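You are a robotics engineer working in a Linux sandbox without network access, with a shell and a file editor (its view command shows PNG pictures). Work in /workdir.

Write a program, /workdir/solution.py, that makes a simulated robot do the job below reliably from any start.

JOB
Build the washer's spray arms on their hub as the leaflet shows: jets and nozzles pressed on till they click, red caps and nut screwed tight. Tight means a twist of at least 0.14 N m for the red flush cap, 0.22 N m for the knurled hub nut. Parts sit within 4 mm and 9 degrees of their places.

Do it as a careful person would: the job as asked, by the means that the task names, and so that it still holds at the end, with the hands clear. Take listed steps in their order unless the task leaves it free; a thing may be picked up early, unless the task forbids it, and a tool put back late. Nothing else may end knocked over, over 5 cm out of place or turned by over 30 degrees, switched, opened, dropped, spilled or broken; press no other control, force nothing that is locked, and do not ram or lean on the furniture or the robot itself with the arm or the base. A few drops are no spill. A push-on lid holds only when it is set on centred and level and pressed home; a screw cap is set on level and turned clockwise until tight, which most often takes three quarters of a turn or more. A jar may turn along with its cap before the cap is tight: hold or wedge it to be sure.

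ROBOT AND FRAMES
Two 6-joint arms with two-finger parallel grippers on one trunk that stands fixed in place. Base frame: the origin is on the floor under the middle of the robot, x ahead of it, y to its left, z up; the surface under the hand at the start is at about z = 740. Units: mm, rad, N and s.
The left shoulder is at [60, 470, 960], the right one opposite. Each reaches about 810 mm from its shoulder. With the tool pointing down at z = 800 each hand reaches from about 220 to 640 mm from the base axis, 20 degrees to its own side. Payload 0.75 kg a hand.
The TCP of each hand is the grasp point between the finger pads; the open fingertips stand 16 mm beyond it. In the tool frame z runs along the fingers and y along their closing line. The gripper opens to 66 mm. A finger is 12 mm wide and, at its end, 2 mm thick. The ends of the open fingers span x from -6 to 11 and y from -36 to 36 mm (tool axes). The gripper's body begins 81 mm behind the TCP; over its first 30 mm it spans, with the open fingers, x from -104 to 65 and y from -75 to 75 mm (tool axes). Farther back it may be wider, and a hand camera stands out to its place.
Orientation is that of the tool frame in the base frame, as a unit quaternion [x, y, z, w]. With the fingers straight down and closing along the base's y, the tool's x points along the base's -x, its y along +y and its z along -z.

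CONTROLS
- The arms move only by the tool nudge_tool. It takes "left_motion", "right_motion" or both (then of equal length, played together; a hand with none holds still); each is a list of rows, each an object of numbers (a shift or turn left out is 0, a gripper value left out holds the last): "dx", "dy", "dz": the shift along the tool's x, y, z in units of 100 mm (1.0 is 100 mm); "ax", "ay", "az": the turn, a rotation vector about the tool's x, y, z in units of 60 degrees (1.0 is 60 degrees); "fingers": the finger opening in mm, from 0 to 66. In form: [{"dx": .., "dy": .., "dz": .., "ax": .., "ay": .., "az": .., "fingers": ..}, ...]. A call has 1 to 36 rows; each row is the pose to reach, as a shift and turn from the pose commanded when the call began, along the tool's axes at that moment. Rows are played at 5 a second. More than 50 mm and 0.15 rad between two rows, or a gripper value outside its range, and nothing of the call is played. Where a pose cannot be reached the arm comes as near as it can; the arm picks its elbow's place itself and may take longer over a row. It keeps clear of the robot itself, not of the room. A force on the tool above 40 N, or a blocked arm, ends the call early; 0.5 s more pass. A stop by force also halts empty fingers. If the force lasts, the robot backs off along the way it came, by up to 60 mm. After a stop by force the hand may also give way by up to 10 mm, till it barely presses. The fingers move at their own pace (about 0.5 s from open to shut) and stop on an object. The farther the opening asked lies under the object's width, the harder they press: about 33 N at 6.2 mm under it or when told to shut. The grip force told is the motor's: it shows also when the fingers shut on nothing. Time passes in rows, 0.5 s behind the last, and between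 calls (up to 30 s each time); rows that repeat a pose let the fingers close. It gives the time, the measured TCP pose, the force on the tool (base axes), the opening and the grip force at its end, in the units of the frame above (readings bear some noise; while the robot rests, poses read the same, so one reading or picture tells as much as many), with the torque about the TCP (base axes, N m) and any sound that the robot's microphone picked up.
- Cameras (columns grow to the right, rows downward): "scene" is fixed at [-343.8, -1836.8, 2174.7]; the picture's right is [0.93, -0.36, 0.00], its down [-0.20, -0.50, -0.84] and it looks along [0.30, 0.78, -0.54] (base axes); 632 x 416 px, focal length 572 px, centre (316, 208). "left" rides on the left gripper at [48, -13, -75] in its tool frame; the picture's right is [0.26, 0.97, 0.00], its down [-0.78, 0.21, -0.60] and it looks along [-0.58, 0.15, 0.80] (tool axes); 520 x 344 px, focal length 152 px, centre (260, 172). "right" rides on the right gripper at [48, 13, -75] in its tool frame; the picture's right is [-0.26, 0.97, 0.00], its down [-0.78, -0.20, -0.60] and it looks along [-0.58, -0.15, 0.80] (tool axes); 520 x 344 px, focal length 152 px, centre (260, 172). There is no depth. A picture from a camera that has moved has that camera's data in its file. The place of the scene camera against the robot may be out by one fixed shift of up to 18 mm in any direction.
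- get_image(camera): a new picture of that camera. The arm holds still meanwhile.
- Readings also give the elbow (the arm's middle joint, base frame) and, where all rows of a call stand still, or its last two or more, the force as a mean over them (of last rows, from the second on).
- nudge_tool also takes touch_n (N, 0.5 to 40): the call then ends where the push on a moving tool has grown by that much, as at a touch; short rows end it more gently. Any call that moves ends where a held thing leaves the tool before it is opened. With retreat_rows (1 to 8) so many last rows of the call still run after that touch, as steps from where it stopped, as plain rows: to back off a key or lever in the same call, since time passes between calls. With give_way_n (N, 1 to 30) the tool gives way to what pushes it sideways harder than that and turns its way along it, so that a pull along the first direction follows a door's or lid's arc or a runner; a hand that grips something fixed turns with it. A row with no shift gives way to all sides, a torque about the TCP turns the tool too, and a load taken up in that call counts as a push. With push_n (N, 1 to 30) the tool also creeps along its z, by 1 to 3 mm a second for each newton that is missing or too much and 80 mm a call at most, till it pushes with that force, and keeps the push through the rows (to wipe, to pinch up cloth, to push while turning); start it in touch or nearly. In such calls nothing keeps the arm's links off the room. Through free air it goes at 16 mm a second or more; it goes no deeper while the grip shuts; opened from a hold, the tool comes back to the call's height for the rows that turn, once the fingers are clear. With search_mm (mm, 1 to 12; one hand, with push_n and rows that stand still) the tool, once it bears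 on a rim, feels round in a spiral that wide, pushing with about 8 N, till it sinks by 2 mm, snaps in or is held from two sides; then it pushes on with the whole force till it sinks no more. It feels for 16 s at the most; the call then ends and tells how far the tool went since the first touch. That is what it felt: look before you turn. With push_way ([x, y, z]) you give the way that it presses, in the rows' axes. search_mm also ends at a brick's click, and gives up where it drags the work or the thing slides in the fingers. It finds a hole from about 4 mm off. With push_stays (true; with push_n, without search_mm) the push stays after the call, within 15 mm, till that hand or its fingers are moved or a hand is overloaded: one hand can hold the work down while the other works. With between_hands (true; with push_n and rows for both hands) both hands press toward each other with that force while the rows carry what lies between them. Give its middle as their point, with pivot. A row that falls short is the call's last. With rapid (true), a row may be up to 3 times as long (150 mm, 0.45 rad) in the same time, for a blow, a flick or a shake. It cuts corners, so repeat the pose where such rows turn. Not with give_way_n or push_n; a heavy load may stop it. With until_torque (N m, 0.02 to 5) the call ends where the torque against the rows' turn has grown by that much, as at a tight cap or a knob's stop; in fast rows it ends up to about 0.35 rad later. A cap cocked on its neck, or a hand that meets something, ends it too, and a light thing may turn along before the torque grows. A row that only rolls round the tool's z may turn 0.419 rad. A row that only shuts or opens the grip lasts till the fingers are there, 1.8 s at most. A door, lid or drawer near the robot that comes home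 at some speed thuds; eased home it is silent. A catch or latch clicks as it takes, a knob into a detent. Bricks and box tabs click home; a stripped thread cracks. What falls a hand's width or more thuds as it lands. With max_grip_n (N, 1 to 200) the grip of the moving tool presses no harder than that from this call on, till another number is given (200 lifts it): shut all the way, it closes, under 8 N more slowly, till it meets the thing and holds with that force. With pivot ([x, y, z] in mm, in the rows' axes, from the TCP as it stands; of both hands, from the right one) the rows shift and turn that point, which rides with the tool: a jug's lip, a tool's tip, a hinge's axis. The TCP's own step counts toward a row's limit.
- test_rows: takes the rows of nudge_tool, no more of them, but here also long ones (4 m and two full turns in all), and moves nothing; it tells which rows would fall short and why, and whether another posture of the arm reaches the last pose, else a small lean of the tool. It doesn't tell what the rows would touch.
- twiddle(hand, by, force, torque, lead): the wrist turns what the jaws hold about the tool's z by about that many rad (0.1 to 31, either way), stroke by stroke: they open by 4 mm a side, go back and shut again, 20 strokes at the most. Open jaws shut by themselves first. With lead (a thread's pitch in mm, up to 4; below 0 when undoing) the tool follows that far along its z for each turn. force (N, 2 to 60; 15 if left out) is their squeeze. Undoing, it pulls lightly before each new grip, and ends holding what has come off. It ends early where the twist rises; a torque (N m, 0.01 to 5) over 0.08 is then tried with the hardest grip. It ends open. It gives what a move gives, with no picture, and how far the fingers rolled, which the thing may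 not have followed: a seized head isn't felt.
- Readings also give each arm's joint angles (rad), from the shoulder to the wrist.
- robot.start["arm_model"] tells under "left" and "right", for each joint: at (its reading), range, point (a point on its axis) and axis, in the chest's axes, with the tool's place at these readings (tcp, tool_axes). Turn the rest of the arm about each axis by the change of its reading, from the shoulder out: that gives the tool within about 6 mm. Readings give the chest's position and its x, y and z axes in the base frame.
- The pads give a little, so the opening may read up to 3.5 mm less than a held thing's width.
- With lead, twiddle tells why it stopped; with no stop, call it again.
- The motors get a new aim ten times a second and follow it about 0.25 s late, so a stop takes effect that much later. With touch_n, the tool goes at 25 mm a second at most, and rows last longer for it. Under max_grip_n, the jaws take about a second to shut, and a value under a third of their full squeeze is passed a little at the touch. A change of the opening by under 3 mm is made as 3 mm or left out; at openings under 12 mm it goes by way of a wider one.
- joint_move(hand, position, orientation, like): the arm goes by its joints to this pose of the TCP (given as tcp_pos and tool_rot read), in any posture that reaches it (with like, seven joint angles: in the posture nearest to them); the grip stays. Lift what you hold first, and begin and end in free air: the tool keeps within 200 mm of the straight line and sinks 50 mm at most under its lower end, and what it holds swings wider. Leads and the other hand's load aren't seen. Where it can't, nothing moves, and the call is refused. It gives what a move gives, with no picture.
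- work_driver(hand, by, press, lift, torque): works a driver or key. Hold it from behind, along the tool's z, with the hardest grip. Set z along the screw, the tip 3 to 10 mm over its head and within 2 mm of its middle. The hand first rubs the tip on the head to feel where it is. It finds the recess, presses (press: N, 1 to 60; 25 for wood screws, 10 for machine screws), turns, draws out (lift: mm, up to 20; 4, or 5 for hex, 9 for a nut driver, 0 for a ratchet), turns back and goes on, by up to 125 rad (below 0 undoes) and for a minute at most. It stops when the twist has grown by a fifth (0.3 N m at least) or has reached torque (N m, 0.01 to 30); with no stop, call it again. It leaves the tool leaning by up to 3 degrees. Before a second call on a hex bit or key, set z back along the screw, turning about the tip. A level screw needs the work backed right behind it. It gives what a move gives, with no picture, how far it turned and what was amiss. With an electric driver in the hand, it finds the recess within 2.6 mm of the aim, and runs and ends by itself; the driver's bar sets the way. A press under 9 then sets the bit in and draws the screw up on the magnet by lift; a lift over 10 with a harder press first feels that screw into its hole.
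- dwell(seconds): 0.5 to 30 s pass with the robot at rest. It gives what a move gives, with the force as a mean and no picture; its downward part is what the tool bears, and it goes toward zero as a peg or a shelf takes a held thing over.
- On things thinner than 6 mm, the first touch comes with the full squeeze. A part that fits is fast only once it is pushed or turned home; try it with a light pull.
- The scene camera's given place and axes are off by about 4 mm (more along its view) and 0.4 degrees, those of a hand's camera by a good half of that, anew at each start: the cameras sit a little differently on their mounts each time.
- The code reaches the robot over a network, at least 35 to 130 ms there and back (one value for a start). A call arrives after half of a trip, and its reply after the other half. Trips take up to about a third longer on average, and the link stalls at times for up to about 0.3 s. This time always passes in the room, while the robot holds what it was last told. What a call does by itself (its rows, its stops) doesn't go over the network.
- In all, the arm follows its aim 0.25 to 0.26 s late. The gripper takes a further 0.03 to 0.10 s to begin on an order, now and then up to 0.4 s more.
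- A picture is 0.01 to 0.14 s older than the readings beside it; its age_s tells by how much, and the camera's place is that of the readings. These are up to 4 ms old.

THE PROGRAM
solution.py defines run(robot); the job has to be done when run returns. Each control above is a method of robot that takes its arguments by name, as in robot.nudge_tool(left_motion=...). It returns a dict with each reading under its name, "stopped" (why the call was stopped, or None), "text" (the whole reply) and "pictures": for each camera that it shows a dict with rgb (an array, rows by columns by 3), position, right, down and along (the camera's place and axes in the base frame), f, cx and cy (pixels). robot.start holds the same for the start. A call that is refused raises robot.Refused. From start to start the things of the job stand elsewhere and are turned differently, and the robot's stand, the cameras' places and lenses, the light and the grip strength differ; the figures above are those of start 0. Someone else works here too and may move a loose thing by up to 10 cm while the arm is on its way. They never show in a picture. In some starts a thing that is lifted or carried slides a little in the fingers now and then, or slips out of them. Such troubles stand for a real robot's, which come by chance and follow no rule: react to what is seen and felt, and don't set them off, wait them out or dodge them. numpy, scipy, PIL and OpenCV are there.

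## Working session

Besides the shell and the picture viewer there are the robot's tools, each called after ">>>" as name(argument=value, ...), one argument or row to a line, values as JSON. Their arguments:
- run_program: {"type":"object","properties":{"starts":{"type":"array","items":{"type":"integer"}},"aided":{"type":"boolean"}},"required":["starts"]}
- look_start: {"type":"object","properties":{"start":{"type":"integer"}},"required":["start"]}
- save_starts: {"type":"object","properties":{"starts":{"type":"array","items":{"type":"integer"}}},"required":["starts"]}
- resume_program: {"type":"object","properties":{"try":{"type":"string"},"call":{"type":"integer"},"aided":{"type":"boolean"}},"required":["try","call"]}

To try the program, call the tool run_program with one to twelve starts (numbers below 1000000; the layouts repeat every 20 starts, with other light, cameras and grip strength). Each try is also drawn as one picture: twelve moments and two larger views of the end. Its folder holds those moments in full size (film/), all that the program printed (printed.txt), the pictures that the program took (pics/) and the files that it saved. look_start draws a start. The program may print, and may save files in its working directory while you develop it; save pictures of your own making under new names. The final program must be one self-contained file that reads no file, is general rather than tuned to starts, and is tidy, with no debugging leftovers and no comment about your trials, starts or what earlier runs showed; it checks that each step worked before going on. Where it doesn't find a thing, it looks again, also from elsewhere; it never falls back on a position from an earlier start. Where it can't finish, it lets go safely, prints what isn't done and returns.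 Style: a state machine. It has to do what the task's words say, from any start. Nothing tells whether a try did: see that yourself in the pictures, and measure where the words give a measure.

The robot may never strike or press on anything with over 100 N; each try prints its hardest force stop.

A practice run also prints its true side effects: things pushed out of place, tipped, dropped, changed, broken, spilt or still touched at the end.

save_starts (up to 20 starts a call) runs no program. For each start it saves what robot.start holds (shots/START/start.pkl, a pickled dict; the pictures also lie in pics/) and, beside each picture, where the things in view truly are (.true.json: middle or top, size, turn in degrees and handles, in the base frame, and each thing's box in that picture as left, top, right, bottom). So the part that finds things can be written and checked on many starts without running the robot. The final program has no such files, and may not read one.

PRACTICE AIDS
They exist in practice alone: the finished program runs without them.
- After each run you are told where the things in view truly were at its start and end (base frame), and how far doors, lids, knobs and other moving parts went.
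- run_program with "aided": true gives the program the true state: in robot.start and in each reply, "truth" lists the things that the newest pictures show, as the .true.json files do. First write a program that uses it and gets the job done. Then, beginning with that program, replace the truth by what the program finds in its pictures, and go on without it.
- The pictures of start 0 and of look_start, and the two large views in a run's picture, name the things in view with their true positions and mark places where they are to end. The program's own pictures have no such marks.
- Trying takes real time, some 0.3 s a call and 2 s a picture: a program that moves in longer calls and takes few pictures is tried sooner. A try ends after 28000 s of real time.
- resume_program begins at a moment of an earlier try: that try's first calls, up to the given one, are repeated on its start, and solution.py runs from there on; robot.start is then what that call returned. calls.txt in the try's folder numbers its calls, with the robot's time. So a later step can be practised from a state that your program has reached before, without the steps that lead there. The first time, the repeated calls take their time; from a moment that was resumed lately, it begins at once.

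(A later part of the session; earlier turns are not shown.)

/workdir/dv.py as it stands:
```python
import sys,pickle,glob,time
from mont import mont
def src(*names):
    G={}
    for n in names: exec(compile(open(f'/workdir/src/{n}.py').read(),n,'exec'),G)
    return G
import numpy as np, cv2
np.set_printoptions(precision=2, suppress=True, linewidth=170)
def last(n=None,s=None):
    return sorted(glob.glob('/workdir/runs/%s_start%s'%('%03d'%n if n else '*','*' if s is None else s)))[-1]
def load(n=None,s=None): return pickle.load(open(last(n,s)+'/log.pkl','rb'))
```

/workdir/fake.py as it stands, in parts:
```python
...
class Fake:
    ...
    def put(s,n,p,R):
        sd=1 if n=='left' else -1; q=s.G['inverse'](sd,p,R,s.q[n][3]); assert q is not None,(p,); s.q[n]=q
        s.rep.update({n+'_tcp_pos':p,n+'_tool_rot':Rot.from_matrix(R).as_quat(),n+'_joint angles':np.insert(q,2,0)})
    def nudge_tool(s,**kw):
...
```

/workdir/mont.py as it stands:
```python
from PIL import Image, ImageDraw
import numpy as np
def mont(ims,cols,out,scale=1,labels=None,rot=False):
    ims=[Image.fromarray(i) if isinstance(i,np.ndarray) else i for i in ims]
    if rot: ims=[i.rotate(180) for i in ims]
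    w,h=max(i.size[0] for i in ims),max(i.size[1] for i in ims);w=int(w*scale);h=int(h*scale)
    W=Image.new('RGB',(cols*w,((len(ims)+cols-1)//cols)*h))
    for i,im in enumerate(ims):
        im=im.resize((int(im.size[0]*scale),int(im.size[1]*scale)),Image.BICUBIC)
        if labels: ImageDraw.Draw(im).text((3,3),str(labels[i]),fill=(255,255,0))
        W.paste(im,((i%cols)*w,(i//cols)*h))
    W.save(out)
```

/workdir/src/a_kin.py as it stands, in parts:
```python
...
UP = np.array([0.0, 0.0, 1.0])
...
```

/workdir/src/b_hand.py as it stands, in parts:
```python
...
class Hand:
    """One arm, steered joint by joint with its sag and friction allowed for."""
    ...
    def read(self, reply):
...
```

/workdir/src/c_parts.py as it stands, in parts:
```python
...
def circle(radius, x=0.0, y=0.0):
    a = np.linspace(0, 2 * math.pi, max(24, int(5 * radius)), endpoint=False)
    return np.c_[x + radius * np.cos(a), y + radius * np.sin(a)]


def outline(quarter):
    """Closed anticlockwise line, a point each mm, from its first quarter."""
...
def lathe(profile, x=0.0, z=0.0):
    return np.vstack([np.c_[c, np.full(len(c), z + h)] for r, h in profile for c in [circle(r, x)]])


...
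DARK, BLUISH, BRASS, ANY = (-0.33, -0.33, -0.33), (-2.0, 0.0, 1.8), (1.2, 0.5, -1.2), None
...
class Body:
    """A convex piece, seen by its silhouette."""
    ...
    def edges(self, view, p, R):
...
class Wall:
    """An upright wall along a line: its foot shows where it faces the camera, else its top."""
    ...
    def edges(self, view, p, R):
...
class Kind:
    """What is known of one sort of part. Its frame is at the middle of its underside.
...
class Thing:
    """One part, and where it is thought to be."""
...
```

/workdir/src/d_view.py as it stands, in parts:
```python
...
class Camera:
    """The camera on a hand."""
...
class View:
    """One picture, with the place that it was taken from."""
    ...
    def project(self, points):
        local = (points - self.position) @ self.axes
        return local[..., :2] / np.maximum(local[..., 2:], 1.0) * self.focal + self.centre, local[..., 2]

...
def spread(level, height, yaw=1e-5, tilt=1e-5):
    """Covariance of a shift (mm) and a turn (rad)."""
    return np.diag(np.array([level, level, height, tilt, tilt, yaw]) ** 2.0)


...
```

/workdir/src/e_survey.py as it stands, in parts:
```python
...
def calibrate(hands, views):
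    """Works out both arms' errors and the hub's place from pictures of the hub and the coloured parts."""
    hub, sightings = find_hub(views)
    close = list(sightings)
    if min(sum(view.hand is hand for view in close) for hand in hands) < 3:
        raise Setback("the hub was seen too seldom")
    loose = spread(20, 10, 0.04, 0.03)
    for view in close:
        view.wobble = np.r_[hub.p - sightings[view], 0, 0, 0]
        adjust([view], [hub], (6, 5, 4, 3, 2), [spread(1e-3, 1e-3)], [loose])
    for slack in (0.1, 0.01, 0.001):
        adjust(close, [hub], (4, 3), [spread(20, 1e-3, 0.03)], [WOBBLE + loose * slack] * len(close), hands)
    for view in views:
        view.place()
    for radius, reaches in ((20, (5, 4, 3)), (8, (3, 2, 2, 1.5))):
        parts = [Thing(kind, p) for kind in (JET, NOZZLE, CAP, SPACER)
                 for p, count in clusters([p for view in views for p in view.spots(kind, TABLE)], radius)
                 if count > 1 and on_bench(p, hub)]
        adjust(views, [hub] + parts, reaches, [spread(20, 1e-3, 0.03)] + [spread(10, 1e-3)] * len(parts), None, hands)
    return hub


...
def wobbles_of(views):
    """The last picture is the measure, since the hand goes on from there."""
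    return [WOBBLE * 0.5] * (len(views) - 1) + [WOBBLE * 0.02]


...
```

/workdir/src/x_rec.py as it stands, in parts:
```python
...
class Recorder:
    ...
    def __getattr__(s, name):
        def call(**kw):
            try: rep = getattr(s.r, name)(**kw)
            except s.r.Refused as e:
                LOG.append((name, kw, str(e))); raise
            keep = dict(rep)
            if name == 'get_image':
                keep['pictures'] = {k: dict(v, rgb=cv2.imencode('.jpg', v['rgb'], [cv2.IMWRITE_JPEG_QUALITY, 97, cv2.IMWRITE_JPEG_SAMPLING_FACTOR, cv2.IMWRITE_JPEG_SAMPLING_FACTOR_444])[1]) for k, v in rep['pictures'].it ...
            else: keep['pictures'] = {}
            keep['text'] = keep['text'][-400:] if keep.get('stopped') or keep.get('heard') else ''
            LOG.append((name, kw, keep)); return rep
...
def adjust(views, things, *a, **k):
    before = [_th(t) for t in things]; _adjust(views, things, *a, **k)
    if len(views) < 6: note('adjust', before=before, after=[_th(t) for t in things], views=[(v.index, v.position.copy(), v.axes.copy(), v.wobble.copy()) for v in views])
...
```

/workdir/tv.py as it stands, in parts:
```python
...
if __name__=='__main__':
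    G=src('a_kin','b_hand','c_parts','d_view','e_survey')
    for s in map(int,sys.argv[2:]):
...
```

```bash
cd /workdir; cat sj.py; python3 sj.py 28 1 182 191 | cut -c1-190
```

```text
# joint-space history of commands and readings from a log
from dv import *
from scipy.spatial.transform import Rotation as Rot
G=src('a_kin','b_hand')
def hist(n,s):
    L,N=load(n,s)
    class R0: pass
    r=R0(); r.start=L[0][2]; H={k:G['Hand'](r,k) for k in('left','right')}; out=[]
    state={}; cur='survey'
    for i,tag,k in N:
        if tag[0]=='>' and tag[1:] in 'survey fetch put_down line_up slide_on press start_thread tighten search finish'.split(): state[i+1]=tag[1:]
    for i,(name,kw,rep) in enumerate(L):
        cur=state.get(i,cur)
        if name=='joint_move':
            h=H[kw['hand']]; h.command=G['inverse'](h.side,np.array(kw['position']),Rot.from_quat(kw['orientation']).as_matrix(),h.q[3]); h.read(rep)
        if name=='nudge_tool' and isinstance(rep,dict):
            for k,h in H.items():
                if k+'_motion' in kw:
                    p,R=G['forward'](h.side,h.command); cs=[h.command]
                    for x in kw[k+'_motion']:
                        cs.append(G['inverse'](h.side,p+R@np.array([x['dx'],x['dy'],x['dz']])*100,R@Rot.from_rotvec(np.array([x['ax'],x['ay'],x['az']])*np.pi/3).as_matrix(),cs[-1][3]))
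                    q0=h.q; h.read(rep); h.command=cs[-1]
                    out.append(dict(i=i,hand=k,side=h.side,cs=np.array(cs),q0=q0,q=h.q,state=cur,g=G['gravity_torque'](h.side,h.q),F=h.force,T=h.torque,t=rep['time_s']))
    return out
if __name__=='__main__':
    D=hist(int(sys.argv[1]),int(sys.argv[2]))
    for d in D:
        if int(sys.argv[3])<=d['i']<=int(sys.argv[4]):
            print(d['i'],d['hand'][0],len(d['cs'])-1,'dc',np.round((d['cs'][-1]-d['cs'][0])*1e3,0).astype(int),'dq',np.round((d['q']-d['q0'])*1e3,1),'e',np.round((d['cs'][-1]-d['q']+G['SAG']*d['g'])*1e3,1))
182 l 15 dc [ 289   58 -404  120  416 -591] dq [ 289.1   27.9 -412.4  112.6  413.4 -573.7] e [ 1.3  9.4 11.2  1.7 -1.1 -4.8]
184 l 5 dc [ -9  15  70   5 -84 -14] dq [ -0.1  12.   74.6   3.8 -86.  -12.4] e [-7.6 11.8  6.1  2.6  1.3 -6.1]
186 l 4 dc [  0  18   3  -1 -19  -3] dq [ -1.4  11.4  12.3   1.4 -22.7  -4.5] e [-5.8 18.3 -3.   0.1  5.3 -4.4]
187 l 6 dc [0 4 0 0 1 0] dq [ 0.4  8.8 -4.4 -7.   9.3  1.8] e [-6.2 13.9  1.4  7.2 -2.7 -6.2]
188 l 6 dc [-2 -1 -3  2 -2  0] dq [ -0.9   0.  -10.1   3.4  -0.8  -4.6] e [-7.7 12.9  9.   5.3 -3.6 -2.1]
189 l 6 dc [-2 -1  3  0 -2  1] dq [-5.8 -0.8  7.2  5.9 -2.3  0.3] e [-3.7 12.7  4.2 -0.3 -2.9 -1. ]
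190 l 8 dc [  9  17  14  -6 -33  -3] dq [  0.4   8.    1.3  -4.1 -23.2  -0.9] e [  4.7  21.4  16.8  -2.5 -12.2  -3.2]
191 l 3 dc [-4 -1 -6  2 15  6] dq [ 0.2  0.2 -0.   0.  -0.2  0.1] e [ 0.9 20.1 11.2 -1.   2.8  2.5]
```

```bash
cd /workdir; python3 tr.py 28 3 806 840 -d -a | cut -c1-150 | tail -32; cat > pv.py <<'E'
# pv.py run start call... : montage of logged pictures (cropped, enlarged) -> v/pv.png
from dv import *
L,N=load(int(sys.argv[1]),int(sys.argv[2])); ims=[]
for c in map(int,sys.argv[3:]):
    while L[c][0]!='get_image': c-=1
    p=L[c][2]['pictures'][L[c][1]['camera']]; im=cv2.imdecode(p['rgb'],1)[:,:,::-1]
    im=cv2.resize(np.ascontiguousarray(im[20:260,110:410]),None,fx=2,fy=2,interpolation=cv2.INTER_CUBIC); cv2.putText(im,str(c),(4,18),0,.6,(0,255,255),2); ims.append(im)
while len(ims)%2 and len(ims)>1: ims.append(ims[0]*0)
cv2.imwrite('v/pv.png',np.vstack([np.hstack(ims[i:i+2]) for i in range(0,len(ims),2)]))
E
python3 pv.py 28 3 820 822
```

```text
   817 drive r at [448.5 -333.3 762.2] miss [0.0 0.2 0.0] [0.1 0.0 -0.0] F [-4 -0 -0] T [0.03 0.03 -0.05] op 14.8  
   818 drive r at [447.0 -333.6 755.2] miss [-0.4 0.1 0.1] [0.1 0.1 0.1] F [0 1 -4] T [0.01 -0.07 -0.05] op 14.8  
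818 1362s >line_up  r seat 14
   819 drive r at [376.1 0.9 895.9] miss [-0.9 -0.3 0.9] [-0.0 -0.2 0.1] F [-6 -9 -1] T [0.04 0.01 0.05] op 14.8  
   820 adj yellow nozzle [376.1 1.5 896.6] moved [-0.2 -0.2 0.3] [-0.2 0.3 -0.0] m 1.00
   820 hold [5.8 0.0 21.0] [0.0 -167.7 0.1]
   820 adj rinse arm [467.0 1.3 829.1] moved [0.0 -0.4 0.1] [-0.1 -0.0 -0.1] m 0.74
   821 drive r at [376.9 3.4 868.5] miss [-0.1 -0.6 1.4] [0.5 -0.1 -0.0] F [1 1 3] T [-0.06 0.01 0.04] op 14.8  
   822 adj yellow nozzle [376.6 4.7 868.6] moved [-0.0 0.2 0.0] [0.2 0.0 -0.0] m 1.00
   822 hold [5.7 0.2 21.0] [0.0 -167.8 0.3]
   822 adj rinse arm [466.8 1.4 829.3] moved [-0.1 -0.3 0.3] [-0.2 0.1 -0.1] m 0.75
822 1368s >press  r seat 14
   823 drive r at [377.6 3.4 854.7] miss [0.8 -0.5 -2.7] [0.1 0.0 -0.0] F [-2 -2 2] T [0.06 0.00 0.05] op 14.8  
   824 drive r at [378.6 3.4 857.6] miss [1.8 -0.4 0.2] [-0.2 0.0 -0.2] F [-0 -0 2] T [0.01 0.03 -0.02] op 14.8  
   825 drive r at [377.8 3.0 856.8] miss [1.0 -0.9 -0.6] [0.1 0.2 -0.2] F [1 -1 2] T [-0.01 0.05 0.06] op 14.8  
   826 drive r at [377.0 3.0 858.1] miss [0.1 -1.0 0.7] [0.2 0.1 -0.1] F [2 0 2] T [-0.02 0.10 0.02] op 14.8  
   827 drive r at [376.4 4.9 846.9] miss [-0.4 1.0 2.5] [-0.0 0.0 0.1] F [0 -0 6] T [-0.14 0.14 -0.06] op 14.8  
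   828 drive r at [377.9 5.7 844.1] miss [1.2 1.8 -0.9] [0.1 0.1 0.3] F [2 4 8] T [0.00 0.10 0.10] op 15.0 push 3 
   829 drive r at [379.2 6.4 841.2] miss [2.6 2.5 -0.8] [0.2 -0.2 0.2] F [4 6 8] T [-0.04 0.08 0.08] op 14.6 push 3 
   830 drive r at [379.8 6.5 839.2] miss [3.1 2.4 -0.1] [0.5 -0.4 0.3] F [3 5 9] T [-0.08 0.02 0.02] op 14.6 push 3 
   831 drive r at [379.9 6.3 839.1] miss [3.3 2.3 0.4] [0.4 -0.4 0.1] F [1 1 9] T [0.16 -0.03 0.05] op 14.4 push 7 
   832 drive r at [379.9 6.0 837.8] miss [3.2 2.0 -0.8] [0.3 -0.4 0.1] F [1 3 13] T [-0.04 0.09 -0.06] op 14.4 push 11 
   833 drive r at [380.9 6.8 836.8] miss [4.2 2.6 -0.5] [0.7 -0.4 -0.0] F [1 5 16] T [-0.46 0.13 -0.07] op 14.4 push 15 
   834 drive r at [381.1 7.3 835.7] miss [4.4 3.1 -0.6] [0.8 -0.4 0.0] F [1 4 17] T [0.04 0.05 -0.11] op 14.4 push 19 
   835 drive r at [381.3 6.5 833.4] miss [4.7 2.3 -1.8] [0.8 -0.3 -0.2] F [2 6 20] T [0.46 -0.04 -0.03] op 14.4 push 23 
   836 drive r at [381.0 5.6 830.1] miss [4.3 1.5 -2.9] [0.4 -0.3 -0.0] F [-1 4 22] T [0.35 0.03 0.11] op 14.4 push 27 
836 1389s !press Setback('it did not click')
836 1389s >recover  r seat 14
836 1389s >finish  r seat 14
   837 drive r at [381.2 6.1 833.1] miss [0.3 0.5 3.0] [0.0 0.2 -0.0] F [-4 -9 4] T [0.07 0.07 0.08] op 14.4  
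   839 drive r at [379.9 7.4 858.3] miss [-0.9 1.8 -0.7] [0.2 0.3 0.1] F [-1 -0 -3] T [0.12 -0.07 -0.09] op 31.4  thud
   840 drive r at [303.5 -520.5 1004.1] miss [3.5 -0.5 4.1] [-0.3 -0.9 0.5] F [5 -1 2] T [-0.02 -0.03 -0.03] op 31.4  
```

View /workdir/v/pv.png

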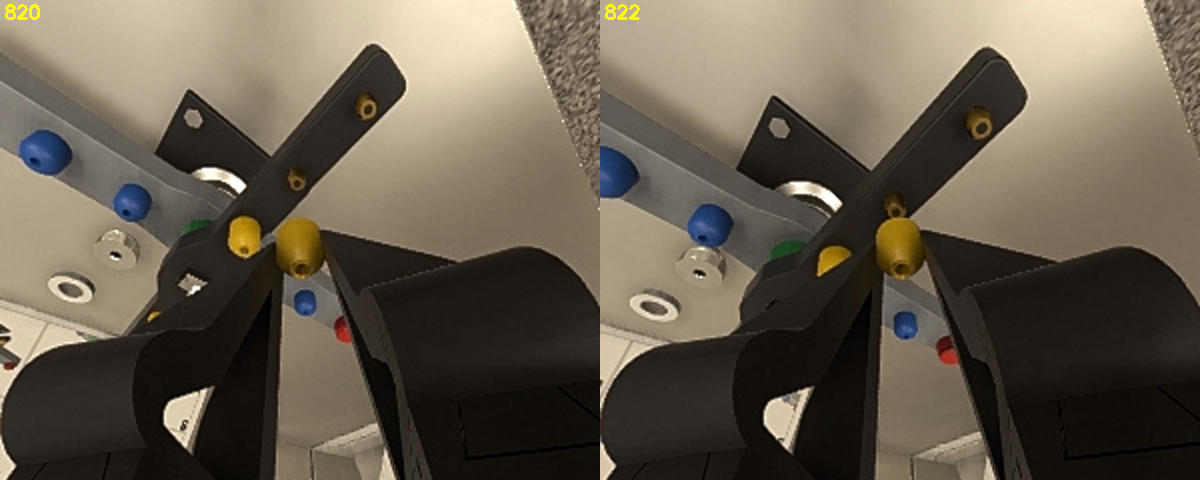

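```bash
cd /workdir; python3 tr.py 28 5 | tail -9 | cut -c1-150; python3 tr.py 28 5 -d -a | awk '/>fetch/{n=0} {a[n++]=$0} END{for(i=0;i<n&&i<36;i++)print a[i]}' | cut -c1-135
```

```text
664 1073s >fetch  r seat 9 yellow nozzle [651.5 -50.5 740.0] cost 9.0 right tilt 50 pick 35 place [283.0 -129.3 740.0] 87
673 1086s >put_down  r seat 9
680 1100s >fetch  r seat 9 rinse arm [464.3 -279.0 740.0] cost 8.3 right tilt 55 pick 359 place [467.8 -49.0 829.0] 0
692 1120s >line_up  r seat 9
696 1129s >slide_on  r seat 9
717 1178s !enter Setback('it does not go on')
717 1178s !slide_on Setback('it does not go on')
717 1178s >recover  r seat 9
717 1178s >finish  r seat 9
680 1100s >fetch  r seat 9 rinse arm [464.3 -279.0 740.0] cost 8.3 right tilt 55 pick 359 place [467.8 -49.0 829.0] 0
   681 drive r at [456.5 -277.5 837.2] miss [-0.8 1.4 -1.1] [-0.4 0.2 0.3] F [-3 -2 3] T [0.00 0.13 0.04] op 57.6  
   682 adj rinse arm [463.8 -278.3 738.2] moved [1.7 -0.1 -1.8] [0.0 -0.0 -0.1] m 0.88
   683 drive r at [456.8 -277.7 795.0] miss [0.1 0.5 -0.3] [0.1 -0.0 0.2] F [-2 -2 2] T [0.01 -0.07 -0.07] op 57.6  
   684 adj rinse arm [464.0 -278.7 737.7] moved [0.2 -0.4 -0.5] [0.0 -0.0 0.2] m 0.85
   685 drive r at [456.8 -278.3 763.2] miss [-0.2 0.3 1.3] [-0.0 -0.3 -0.0] F [-3 -1 4] T [-0.04 0.13 0.01] op 57.6  
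   686 drive r at [458.5 -277.0 762.5] miss [1.5 1.6 5.6] [0.3 -0.9 0.2] F [-6 -3 12] T [0.17 1.38 0.12] op 57.6  
   687 drive r at [458.9 -275.4 761.9] miss [1.9 3.2 5.0] [0.4 -0.7 0.4] F [-8 -2 19] T [0.15 1.75 0.25] op 57.6  
   688 drive r at [456.6 -275.7 761.6] miss [-0.4 2.9 4.7] [0.2 -0.5 0.4] F [-8 -3 20] T [0.18 1.98 0.26] op 57.6  
   689 drive r at [458.7 -277.5 761.7] miss [1.7 1.1 4.8] [0.5 -0.6 -0.0] F [-10 -4 21] T [0.31 2.14 0.45] op 57.6  
   691 drive r at [460.9 -277.6 762.1] miss [-0.1 -0.8 0.0] [-0.0 0.1 -0.4] F [-2 -1 7] T [0.15 1.27 -0.11] op 41.4  
   692 drive r at [463.2 -279.5 752.1] miss [-0.9 -2.8 -0.6] [-0.5 0.0 -0.5] F [3 2 -7] T [0.02 -0.10 -0.05] op 41.4  
692 1120s >line_up  r seat 9
   693 drive r at [467.3 -105.0 891.4] miss [-0.4 -0.8 -5.6] [-0.5 0.5 0.2] F [-2 -5 0] T [0.02 0.12 0.11] op 41.4  
   694 adj rinse arm [463.9 -104.8 892.1] moved [-3.8 0.4 1.9] [0.9 0.4 -2.1] m 0.50
   694 hold [19.1 0.4 12.1] [2.8 -124.6 -0.2]
   694 adj hub [467.8 -49.0 740.0] moved [0.0 0.0 0.0] [0.0 0.0 0.0] m 0.00
   695 drive r at [468.2 -51.2 878.7] miss [0.5 -2.0 -4.3] [-0.5 0.4 0.0] F [-3 -6 1] T [0.09 -0.02 0.03] op 41.4  
   696 adj rinse arm [468.0 -50.9 877.5] moved [-0.4 0.3 0.1] [0.1 -0.0 0.2] m 0.50
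   696 hold [19.2 0.7 11.7] [2.7 -124.6 0.0]
   696 adj hub [467.8 -49.0 740.0] moved [0.0 0.0 0.0] [0.0 0.0 0.0] m 0.00
696 1129s >slide_on  r seat 9
   697 drive r at [467.6 -47.3 868.2] miss [-0.7 1.7 9.2] [-0.0 -1.1 0.2] F [-3 -6 10] T [-0.04 0.12 0.04] op 41.4  
   698 drive r at [471.1 -47.2 868.3] miss [2.9 1.7 9.3] [0.3 -0.9 -0.0] F [-2 -3 12] T [-0.03 0.17 0.03] op 41.4  
   699 drive r at [473.1 -50.2 868.5] miss [5.0 -1.3 9.5] [0.2 -0.8 -0.2] F [-2 -6 14] T [-0.01 0.28 0.15] op 41.4  
   700 drive r at [471.5 -50.4 868.3] miss [3.4 -1.6 9.3] [0.4 -0.8 -0.2] F [-3 -7 16] T [0.01 0.29 0.12] op 41.4  
   701 drive r at [473.3 -47.1 868.5] miss [4.7 1.4 25.5] [1.1 -2.1 -0.2] F [-5 -8 24] T [-0.22 0.34 -0.04] op 41.4  
   702 drive r at [476.0 -44.3 868.4] miss [5.3 4.1 25.4] [1.4 -2.3 -0.1] F [-3 -4 23] T [-0.32 0.41 -0.14] op 41.4  
   703 drive r at [476.0 -44.3 868.4] miss [6.3 2.4 25.4] [1.4 -2.2 -0.4] F [-2 -3 23] T [-0.24 0.51 0.06] op 41.4  
   704 drive r at [469.9 -42.4 868.0] miss [2.3 4.3 25.1] [1.2 -2.1 0.1] F [-5 -6 23] T [-0.37 0.27 -0.15] op 41.4  
   705 drive r at [470.6 -45.4 868.3] miss [3.9 3.1 25.3] [1.2 -2.2 -0.0] F [-5 -7 24] T [-0.21 0.33 0.04] op 41.4  
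   706 drive r at [471.5 -48.0 868.2] miss [3.9 2.2 25.2] [1.3 -2.1 0.0] F [-6 -8 24] T [-0.12 0.37 0.07] op 41.4  
   707 drive r at [473.7 -46.6 868.2] miss [4.1 3.6 25.2] [1.4 -2.1 -0.0] F [-4 -5 23] T [-0.13 0.42 0.12] op 41.4  
   708 drive r at [476.6 -44.5 868.4] miss [4.2 3.9 25.4] [1.4 -2.1 -0.0] F [-4 -5 23] T [-0.19 0.53 0.15] op 41.4  
   709 drive r at [478.0 -42.9 868.3] miss [6.2 3.3 25.4] [1.3 -2.4 -0.3] F [-4 -7 24] T [-0.24 0.53 0.15] op 41.4  
   710 drive r at [475.3 -42.5 868.3] miss [5.5 2.4 25.3] [1.3 -2.0 -0.1] F [-3 -5 23] T [-0.22 0.43 0.10] op 41.4  
```

```bash
cd /workdir; cat > ck.py <<'E'
from dv import *
import collections
D=collections.defaultdict(list)
for s in sys.argv[2:]:
    L,N=load(int(sys.argv[1]),int(s)); on=False
    for i,tag,k in N:
        if tag=='>check': on=True
        elif tag=='adjust' and on:
            b,c=k['before'][0],k['after'][0]; D[c[0]].append('%.1f/%.2f'%(c[1][2]-b[1][2],c[3])); on=False
for k,v in D.items(): print(k,*v)
E
python3 ck.py 28 0 1 3 5; python3 tr.py 28 3 -d -a | awk '/green spacer.*cost/{f=1} /yellow nozzle.*cost/{f=0} f' | grep -v "adj yellow" | cut -c1-140 | awk '/line_up/{g=1} /fetch/{g=0;print} g' | head -50
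```

```text
white ring 1.9/0.67 1.1/0.71 1.6/0.73 -0.3/0.71
wash arm 0.2/0.88 0.3/0.76 0.9/0.72 0.8/0.60
blue jet 0.6/1.00 1.8/1.00 0.7/1.00 1.8/1.00 0.5/1.00 1.2/1.00 1.3/1.00 1.2/1.00 1.2/1.00 1.2/1.00 1.3/1.00 1.7/1.00 1.2/1.00
red cap 0.1/1.00 -0.6/1.00 0.3/1.00 0.4/1.00 0.2/1.00
green spacer -0.3/0.88 -0.6/0.84
rinse arm -0.4/0.86
yellow nozzle 0.6/1.00 0.3/1.00 0.1/1.00 -0.1/0.97
650 1099s >fetch  r seat 8 green spacer [397.3 -136.3 740.0] cost 1.2 right tilt 24 pick 15 place [467.0 1.7 803.0] 64
659 1113s >line_up  r seat 8
   660 drive r at [465.3 3.7 911.4] miss [-1.8 2.0 0.4] [0.2 -0.2 -0.0] F [-9 -9 -2] T [0.05 -0.06 -0.06] op 32.0  
   661 adj green spacer [465.3 5.6 911.9] moved [0.5 0.8 -0.0] [-0.1 0.1 0.0] m 1.00
   661 hold [8.2 -0.1 25.4] [0.0 -155.8 0.1]
   661 adj hub [466.8 1.7 740.2] moved [-0.1 -0.0 0.2] [0.0 -0.0 -0.0] m 0.79
   662 drive r at [466.3 2.3 882.3] miss [-0.4 0.6 -0.9] [-0.1 0.1 -0.0] F [1 2 3] T [-0.06 0.04 -0.05] op 32.0  
   663 adj green spacer [466.2 3.4 882.4] moved [0.2 0.3 -0.2] [0.7 -0.4 0.0] m 1.00
   663 hold [8.0 -0.2 25.8] [-0.0 -156.7 -0.0]
   663 adj hub [466.8 1.5 740.4] moved [-0.2 -0.2 0.4] [0.0 -0.0 -0.1] m 0.75
663 1120s >slide_on  r seat 8
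   664 drive r at [466.4 0.6 857.7] miss [-0.3 -0.9 -1.7] [-0.0 0.1 0.1] F [-3 -3 0] T [0.04 -0.02 -0.09] op 32.0  
   665 drive r at [467.4 1.4 843.4] miss [0.6 -0.2 0.0] [0.2 -0.0 -0.1] F [-0 0 2] T [0.05 0.01 -0.02] op 32.0  
   666 drive r at [468.0 1.1 830.7] miss [0.5 -0.4 1.3] [0.1 -0.1 -0.1] F [1 1 3] T [-0.12 0.06 -0.03] op 32.0  
   667 drive r at [468.7 1.1 818.1] miss [1.3 -0.3 1.4] [0.1 -0.1 -0.4] F [0 1 3] T [-0.09 0.06 -0.02] op 32.0  
   668 drive r at [468.8 1.3 805.2] miss [1.3 -0.3 1.1] [0.4 -0.1 0.2] F [0 1 2] T [-0.10 0.03 -0.03] op 32.0  
   669 drive r at [468.3 0.7 804.8] miss [-0.4 -0.6 -0.4] [-0.2 0.1 0.0] F [-4 -4 -1] T [0.06 -0.04 -0.07] op 32.0  
   671 drive r at [468.0 2.6 843.7] miss [-0.6 1.1 0.5] [0.3 0.2 0.3] F [-0 -1 -4] T [0.09 -0.04 0.05] op 50.0  
671 1134s >check  r seat 8
   672 adj green spacer [467.3 1.3 802.7] moved [0.3 0.4 -0.3] [0.0 -0.0 -0.0] m 0.88
672 1134s >fetch  r seat 9 rinse arm [453.7 -231.6 740.0] cost 4.9 right tilt 44 pick 358 place [467.0 1.7 829.0] 0
683 1153s >line_up  r seat 9
   684 drive r at [466.3 -53.8 896.9] miss [-0.9 -0.5 -0.2] [-0.0 -0.1 0.3] F [-5 -8 -1] T [0.07 -0.05 0.06] op 41.6  
   685 adj rinse arm [466.3 -53.8 898.0] moved [1.1 -0.0 0.4] [0.3 -0.2 -0.2] m 0.89
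   685 hold [11.0 -0.0 18.0] [0.4 -136.2 0.3]
   685 adj hub [466.9 1.7 740.0] moved [-0.1 -0.0 -0.0] [-0.0 0.0 0.0] m 0.03
   686 drive r at [467.2 1.6 883.5] miss [0.3 -0.1 0.5] [0.1 0.0 -0.0] F [-5 -10 -1] T [0.06 -0.05 -0.01] op 41.6  
   687 adj rinse arm [466.6 1.8 883.9] moved [0.2 -0.0 -0.1] [0.1 0.0 0.0] m 0.90
   687 hold [10.9 -0.1 18.3] [0.4 -136.2 0.4]
   687 adj hub [466.8 1.7 740.0] moved [-0.1 -0.0 -0.0] [-0.0 0.0 0.0] m 0.02
687 1160s >slide_on  r seat 9
   688 drive r at [466.2 2.0 857.5] miss [-0.5 0.4 -1.4] [-0.1 0.4 -0.1] F [0 1 1] T [-0.09 0.08 -0.04] op 41.6  
   689 drive r at [466.4 1.5 844.3] miss [-0.4 -0.2 1.3] [0.0 0.1 0.4] F [2 1 2] T [-0.09 0.00 -0.06] op 41.6  
   690 drive r at [466.5 0.8 832.5] miss [0.1 -0.7 2.2] [0.0 0.1 0.2] F [2 2 2] T [-0.06 0.04 -0.05] op 41.6  
   691 drive r at [467.3 1.5 829.7] miss [0.8 -0.2 2.2] [0.3 -0.2 0.1] F [-5 -10 1] T [-0.07 0.05 -0.07] op 41.6  
   692 drive r at [467.5 1.5 829.5] miss [0.2 -0.0 -0.2] [0.0 -0.0 0.0] F [3 6 -2] T [-0.09 0.04 -0.16] op 41.6  
   694 drive r at [467.9 1.7 867.3] miss [0.6 0.2 1.7] [-0.1 -0.0 0.0] F [0 -0 -4] T [0.05 -0.07 0.00] op 57.6  
694 1171s >check  r seat 9
   695 adj rinse arm [466.6 1.5 828.6] moved [0.4 -0.2 -0.4] [0.0 -0.0 -0.1] m 0.86
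```

```bash
cd /workdir; python3 pv.py 28 3 661 663 685 687
```

```text
(no output)
```

View /workdir/v/pv.png

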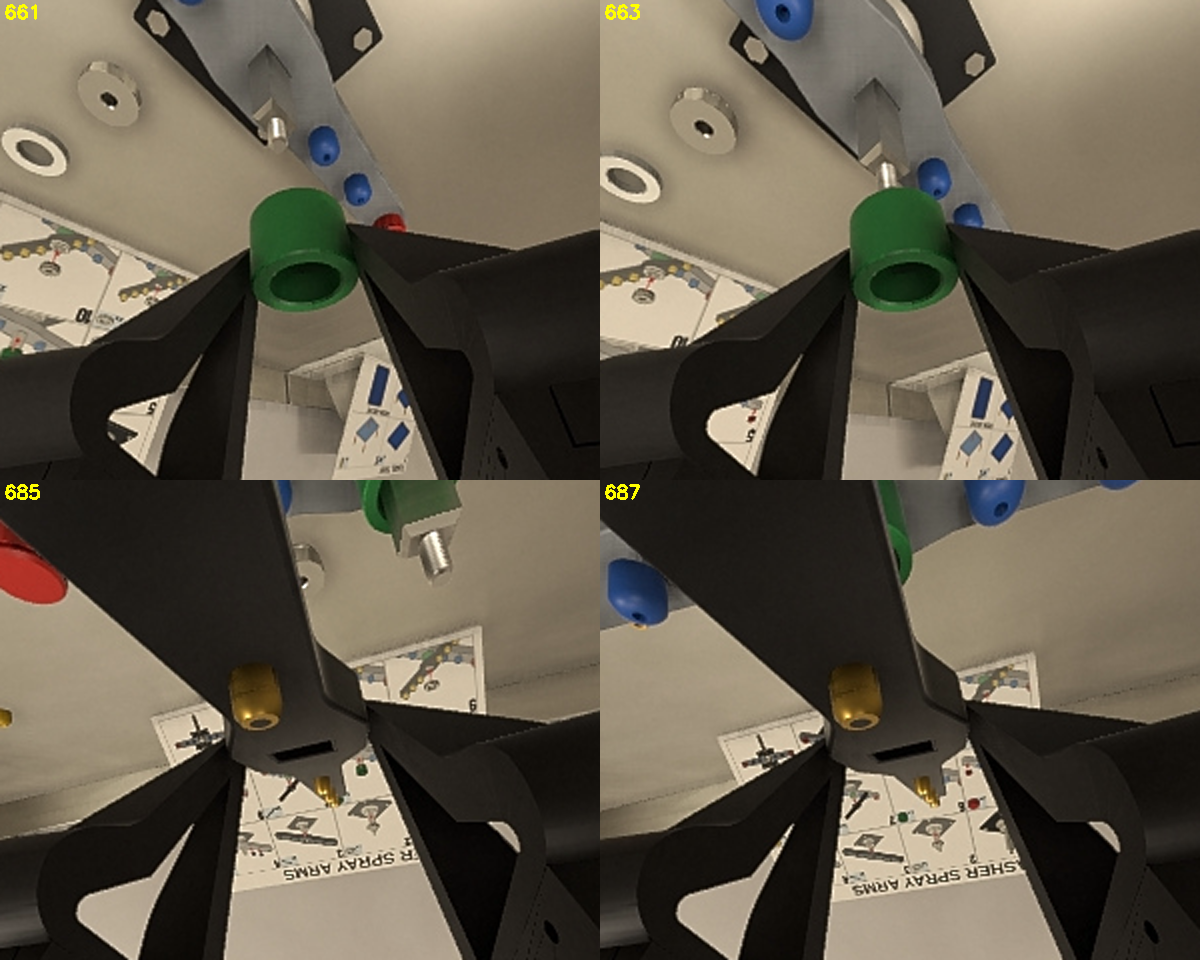

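```bash
cd /workdir; cat > rv.py <<'E'
# rebuild views from a log
from dv import *
G=src('a_kin','b_hand','c_parts','d_view','e_survey','f_plan'); globals().update({k:v for k,v in G.items() if not k.startswith('__')})
class Rob:
    def __init__(s,L): s.start=L[0][2]
def rebuild(L,N,i):
    while L[i][0]!='get_image': i-=1
    name=L[i][1]['camera']; k=[k for j,t,k in N if j<=i and 'cal' in k][-1]
    h=Hand(Rob(L),name); c=Camera(h); h.errors,c.mount_error,c.white=[x.copy() for x in k['cal'][name][:3]]
    j=i-1
    while not(isinstance(L[j][2],dict) and name+'_tcp_pos' in L[j][2]): j-=1
    h.read(L[j][2]); p=dict(L[i][2]['pictures'][name]); p['rgb']=cv2.imdecode(p['rgb'],1)
    v=View(c,p); v.raw=p['rgb']; v.index=i; v.state=k; return v
def thing(t,kind=None):
    K={k.name:k for k in G.values() if isinstance(k,Kind)}; x=Thing(kind or K[t[0]],t[1]); x.R=t[2].copy(); return x
def draw(v,things,at,half=45,z=4):
    c=v.project(np.array(at,float))[0]; M=np.array([[z,0,half*z-c[0]*z+(z-1)/2],[0,z,half*z-c[1]*z+(z-1)/2]],'f4')
    im=cv2.warpAffine(np.ascontiguousarray(v.raw[:,:,::-1]),M,(2*half*z,)*2,flags=cv2.INTER_CUBIC)
    for t,col in zip(things,[(0,0,255),(0,255,0),(255,128,0)]*9):
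        for pts,n,_ in v.edges(t):
            for q in (v.project(pts)[0]-c+half)*z: cv2.circle(im,(int(q[0]),int(q[1])),1,col,-1)
    cv2.putText(im,str(v.index),(3,14),0,.5,(0,255,255),1); return im
def sheet(ims,n,name='v/pv.png'):
    ims=ims+[ims[0]*0]*(-len(ims)%n); cv2.imwrite(name,np.vstack([np.hstack(ims[i:i+n]) for i in range(0,len(ims),n)]))
E
cat > t2.py <<'E'
from rv import *
box=np.array([(x,y,z) for x in(-6,6) for y in(-9,9) for z in(115,)],float)
SH=Kind('shaft',20,20,129,[Wall(outline([(6,0),(6,9),(0,9)]),115,115,ANY),Body(lathe([(4,115),(4,128),(3,129)]),ANY)])
ims=[]
for s,c in ((3,661),(3,663),(3,685),(5,694),(0,94),(1,94),(3,94),(5,100)):
    L,N=load(28,s)
    if c<200: c=[i for i,t,k in N if t=='>look_at_load'][0 if s in(0,3) else 2]+1
    v=rebuild(L,N,c); h=thing(v.state['hub'],SH); b=thing(v.state['hub'],SH)
    adjust([v],[h],(4,3,2,1.5),[spread(1.5,0.8,0.005)],wobbles_of([v])); print(s,c,h.p-b.p,h.match)
    ims.append(draw(v,[b,h],h.p+UP*118,30,5))
sheet(ims,4)
E
python3 t2.py
```

```text
3 661 [0.71 0.75 0.14] 0.5306122448979592
3 663 [-1.89 -0.1  -0.27] 0.37037037037037035
3 685 [-0.99 -2.18 -0.55] 0.4722222222222222
5 694 [-1.05  0.74 -0.17] 0.21739130434782608
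0 88 [-2.62  1.4  -0.49] 0.7037037037037037
1 113 [0. 0. 0.] 0.0
3 87 [-2.81  2.66 -0.71] 0.6666666666666666
5 113 [-0.16  1.11 -0.48] 0.6428571428571429
```

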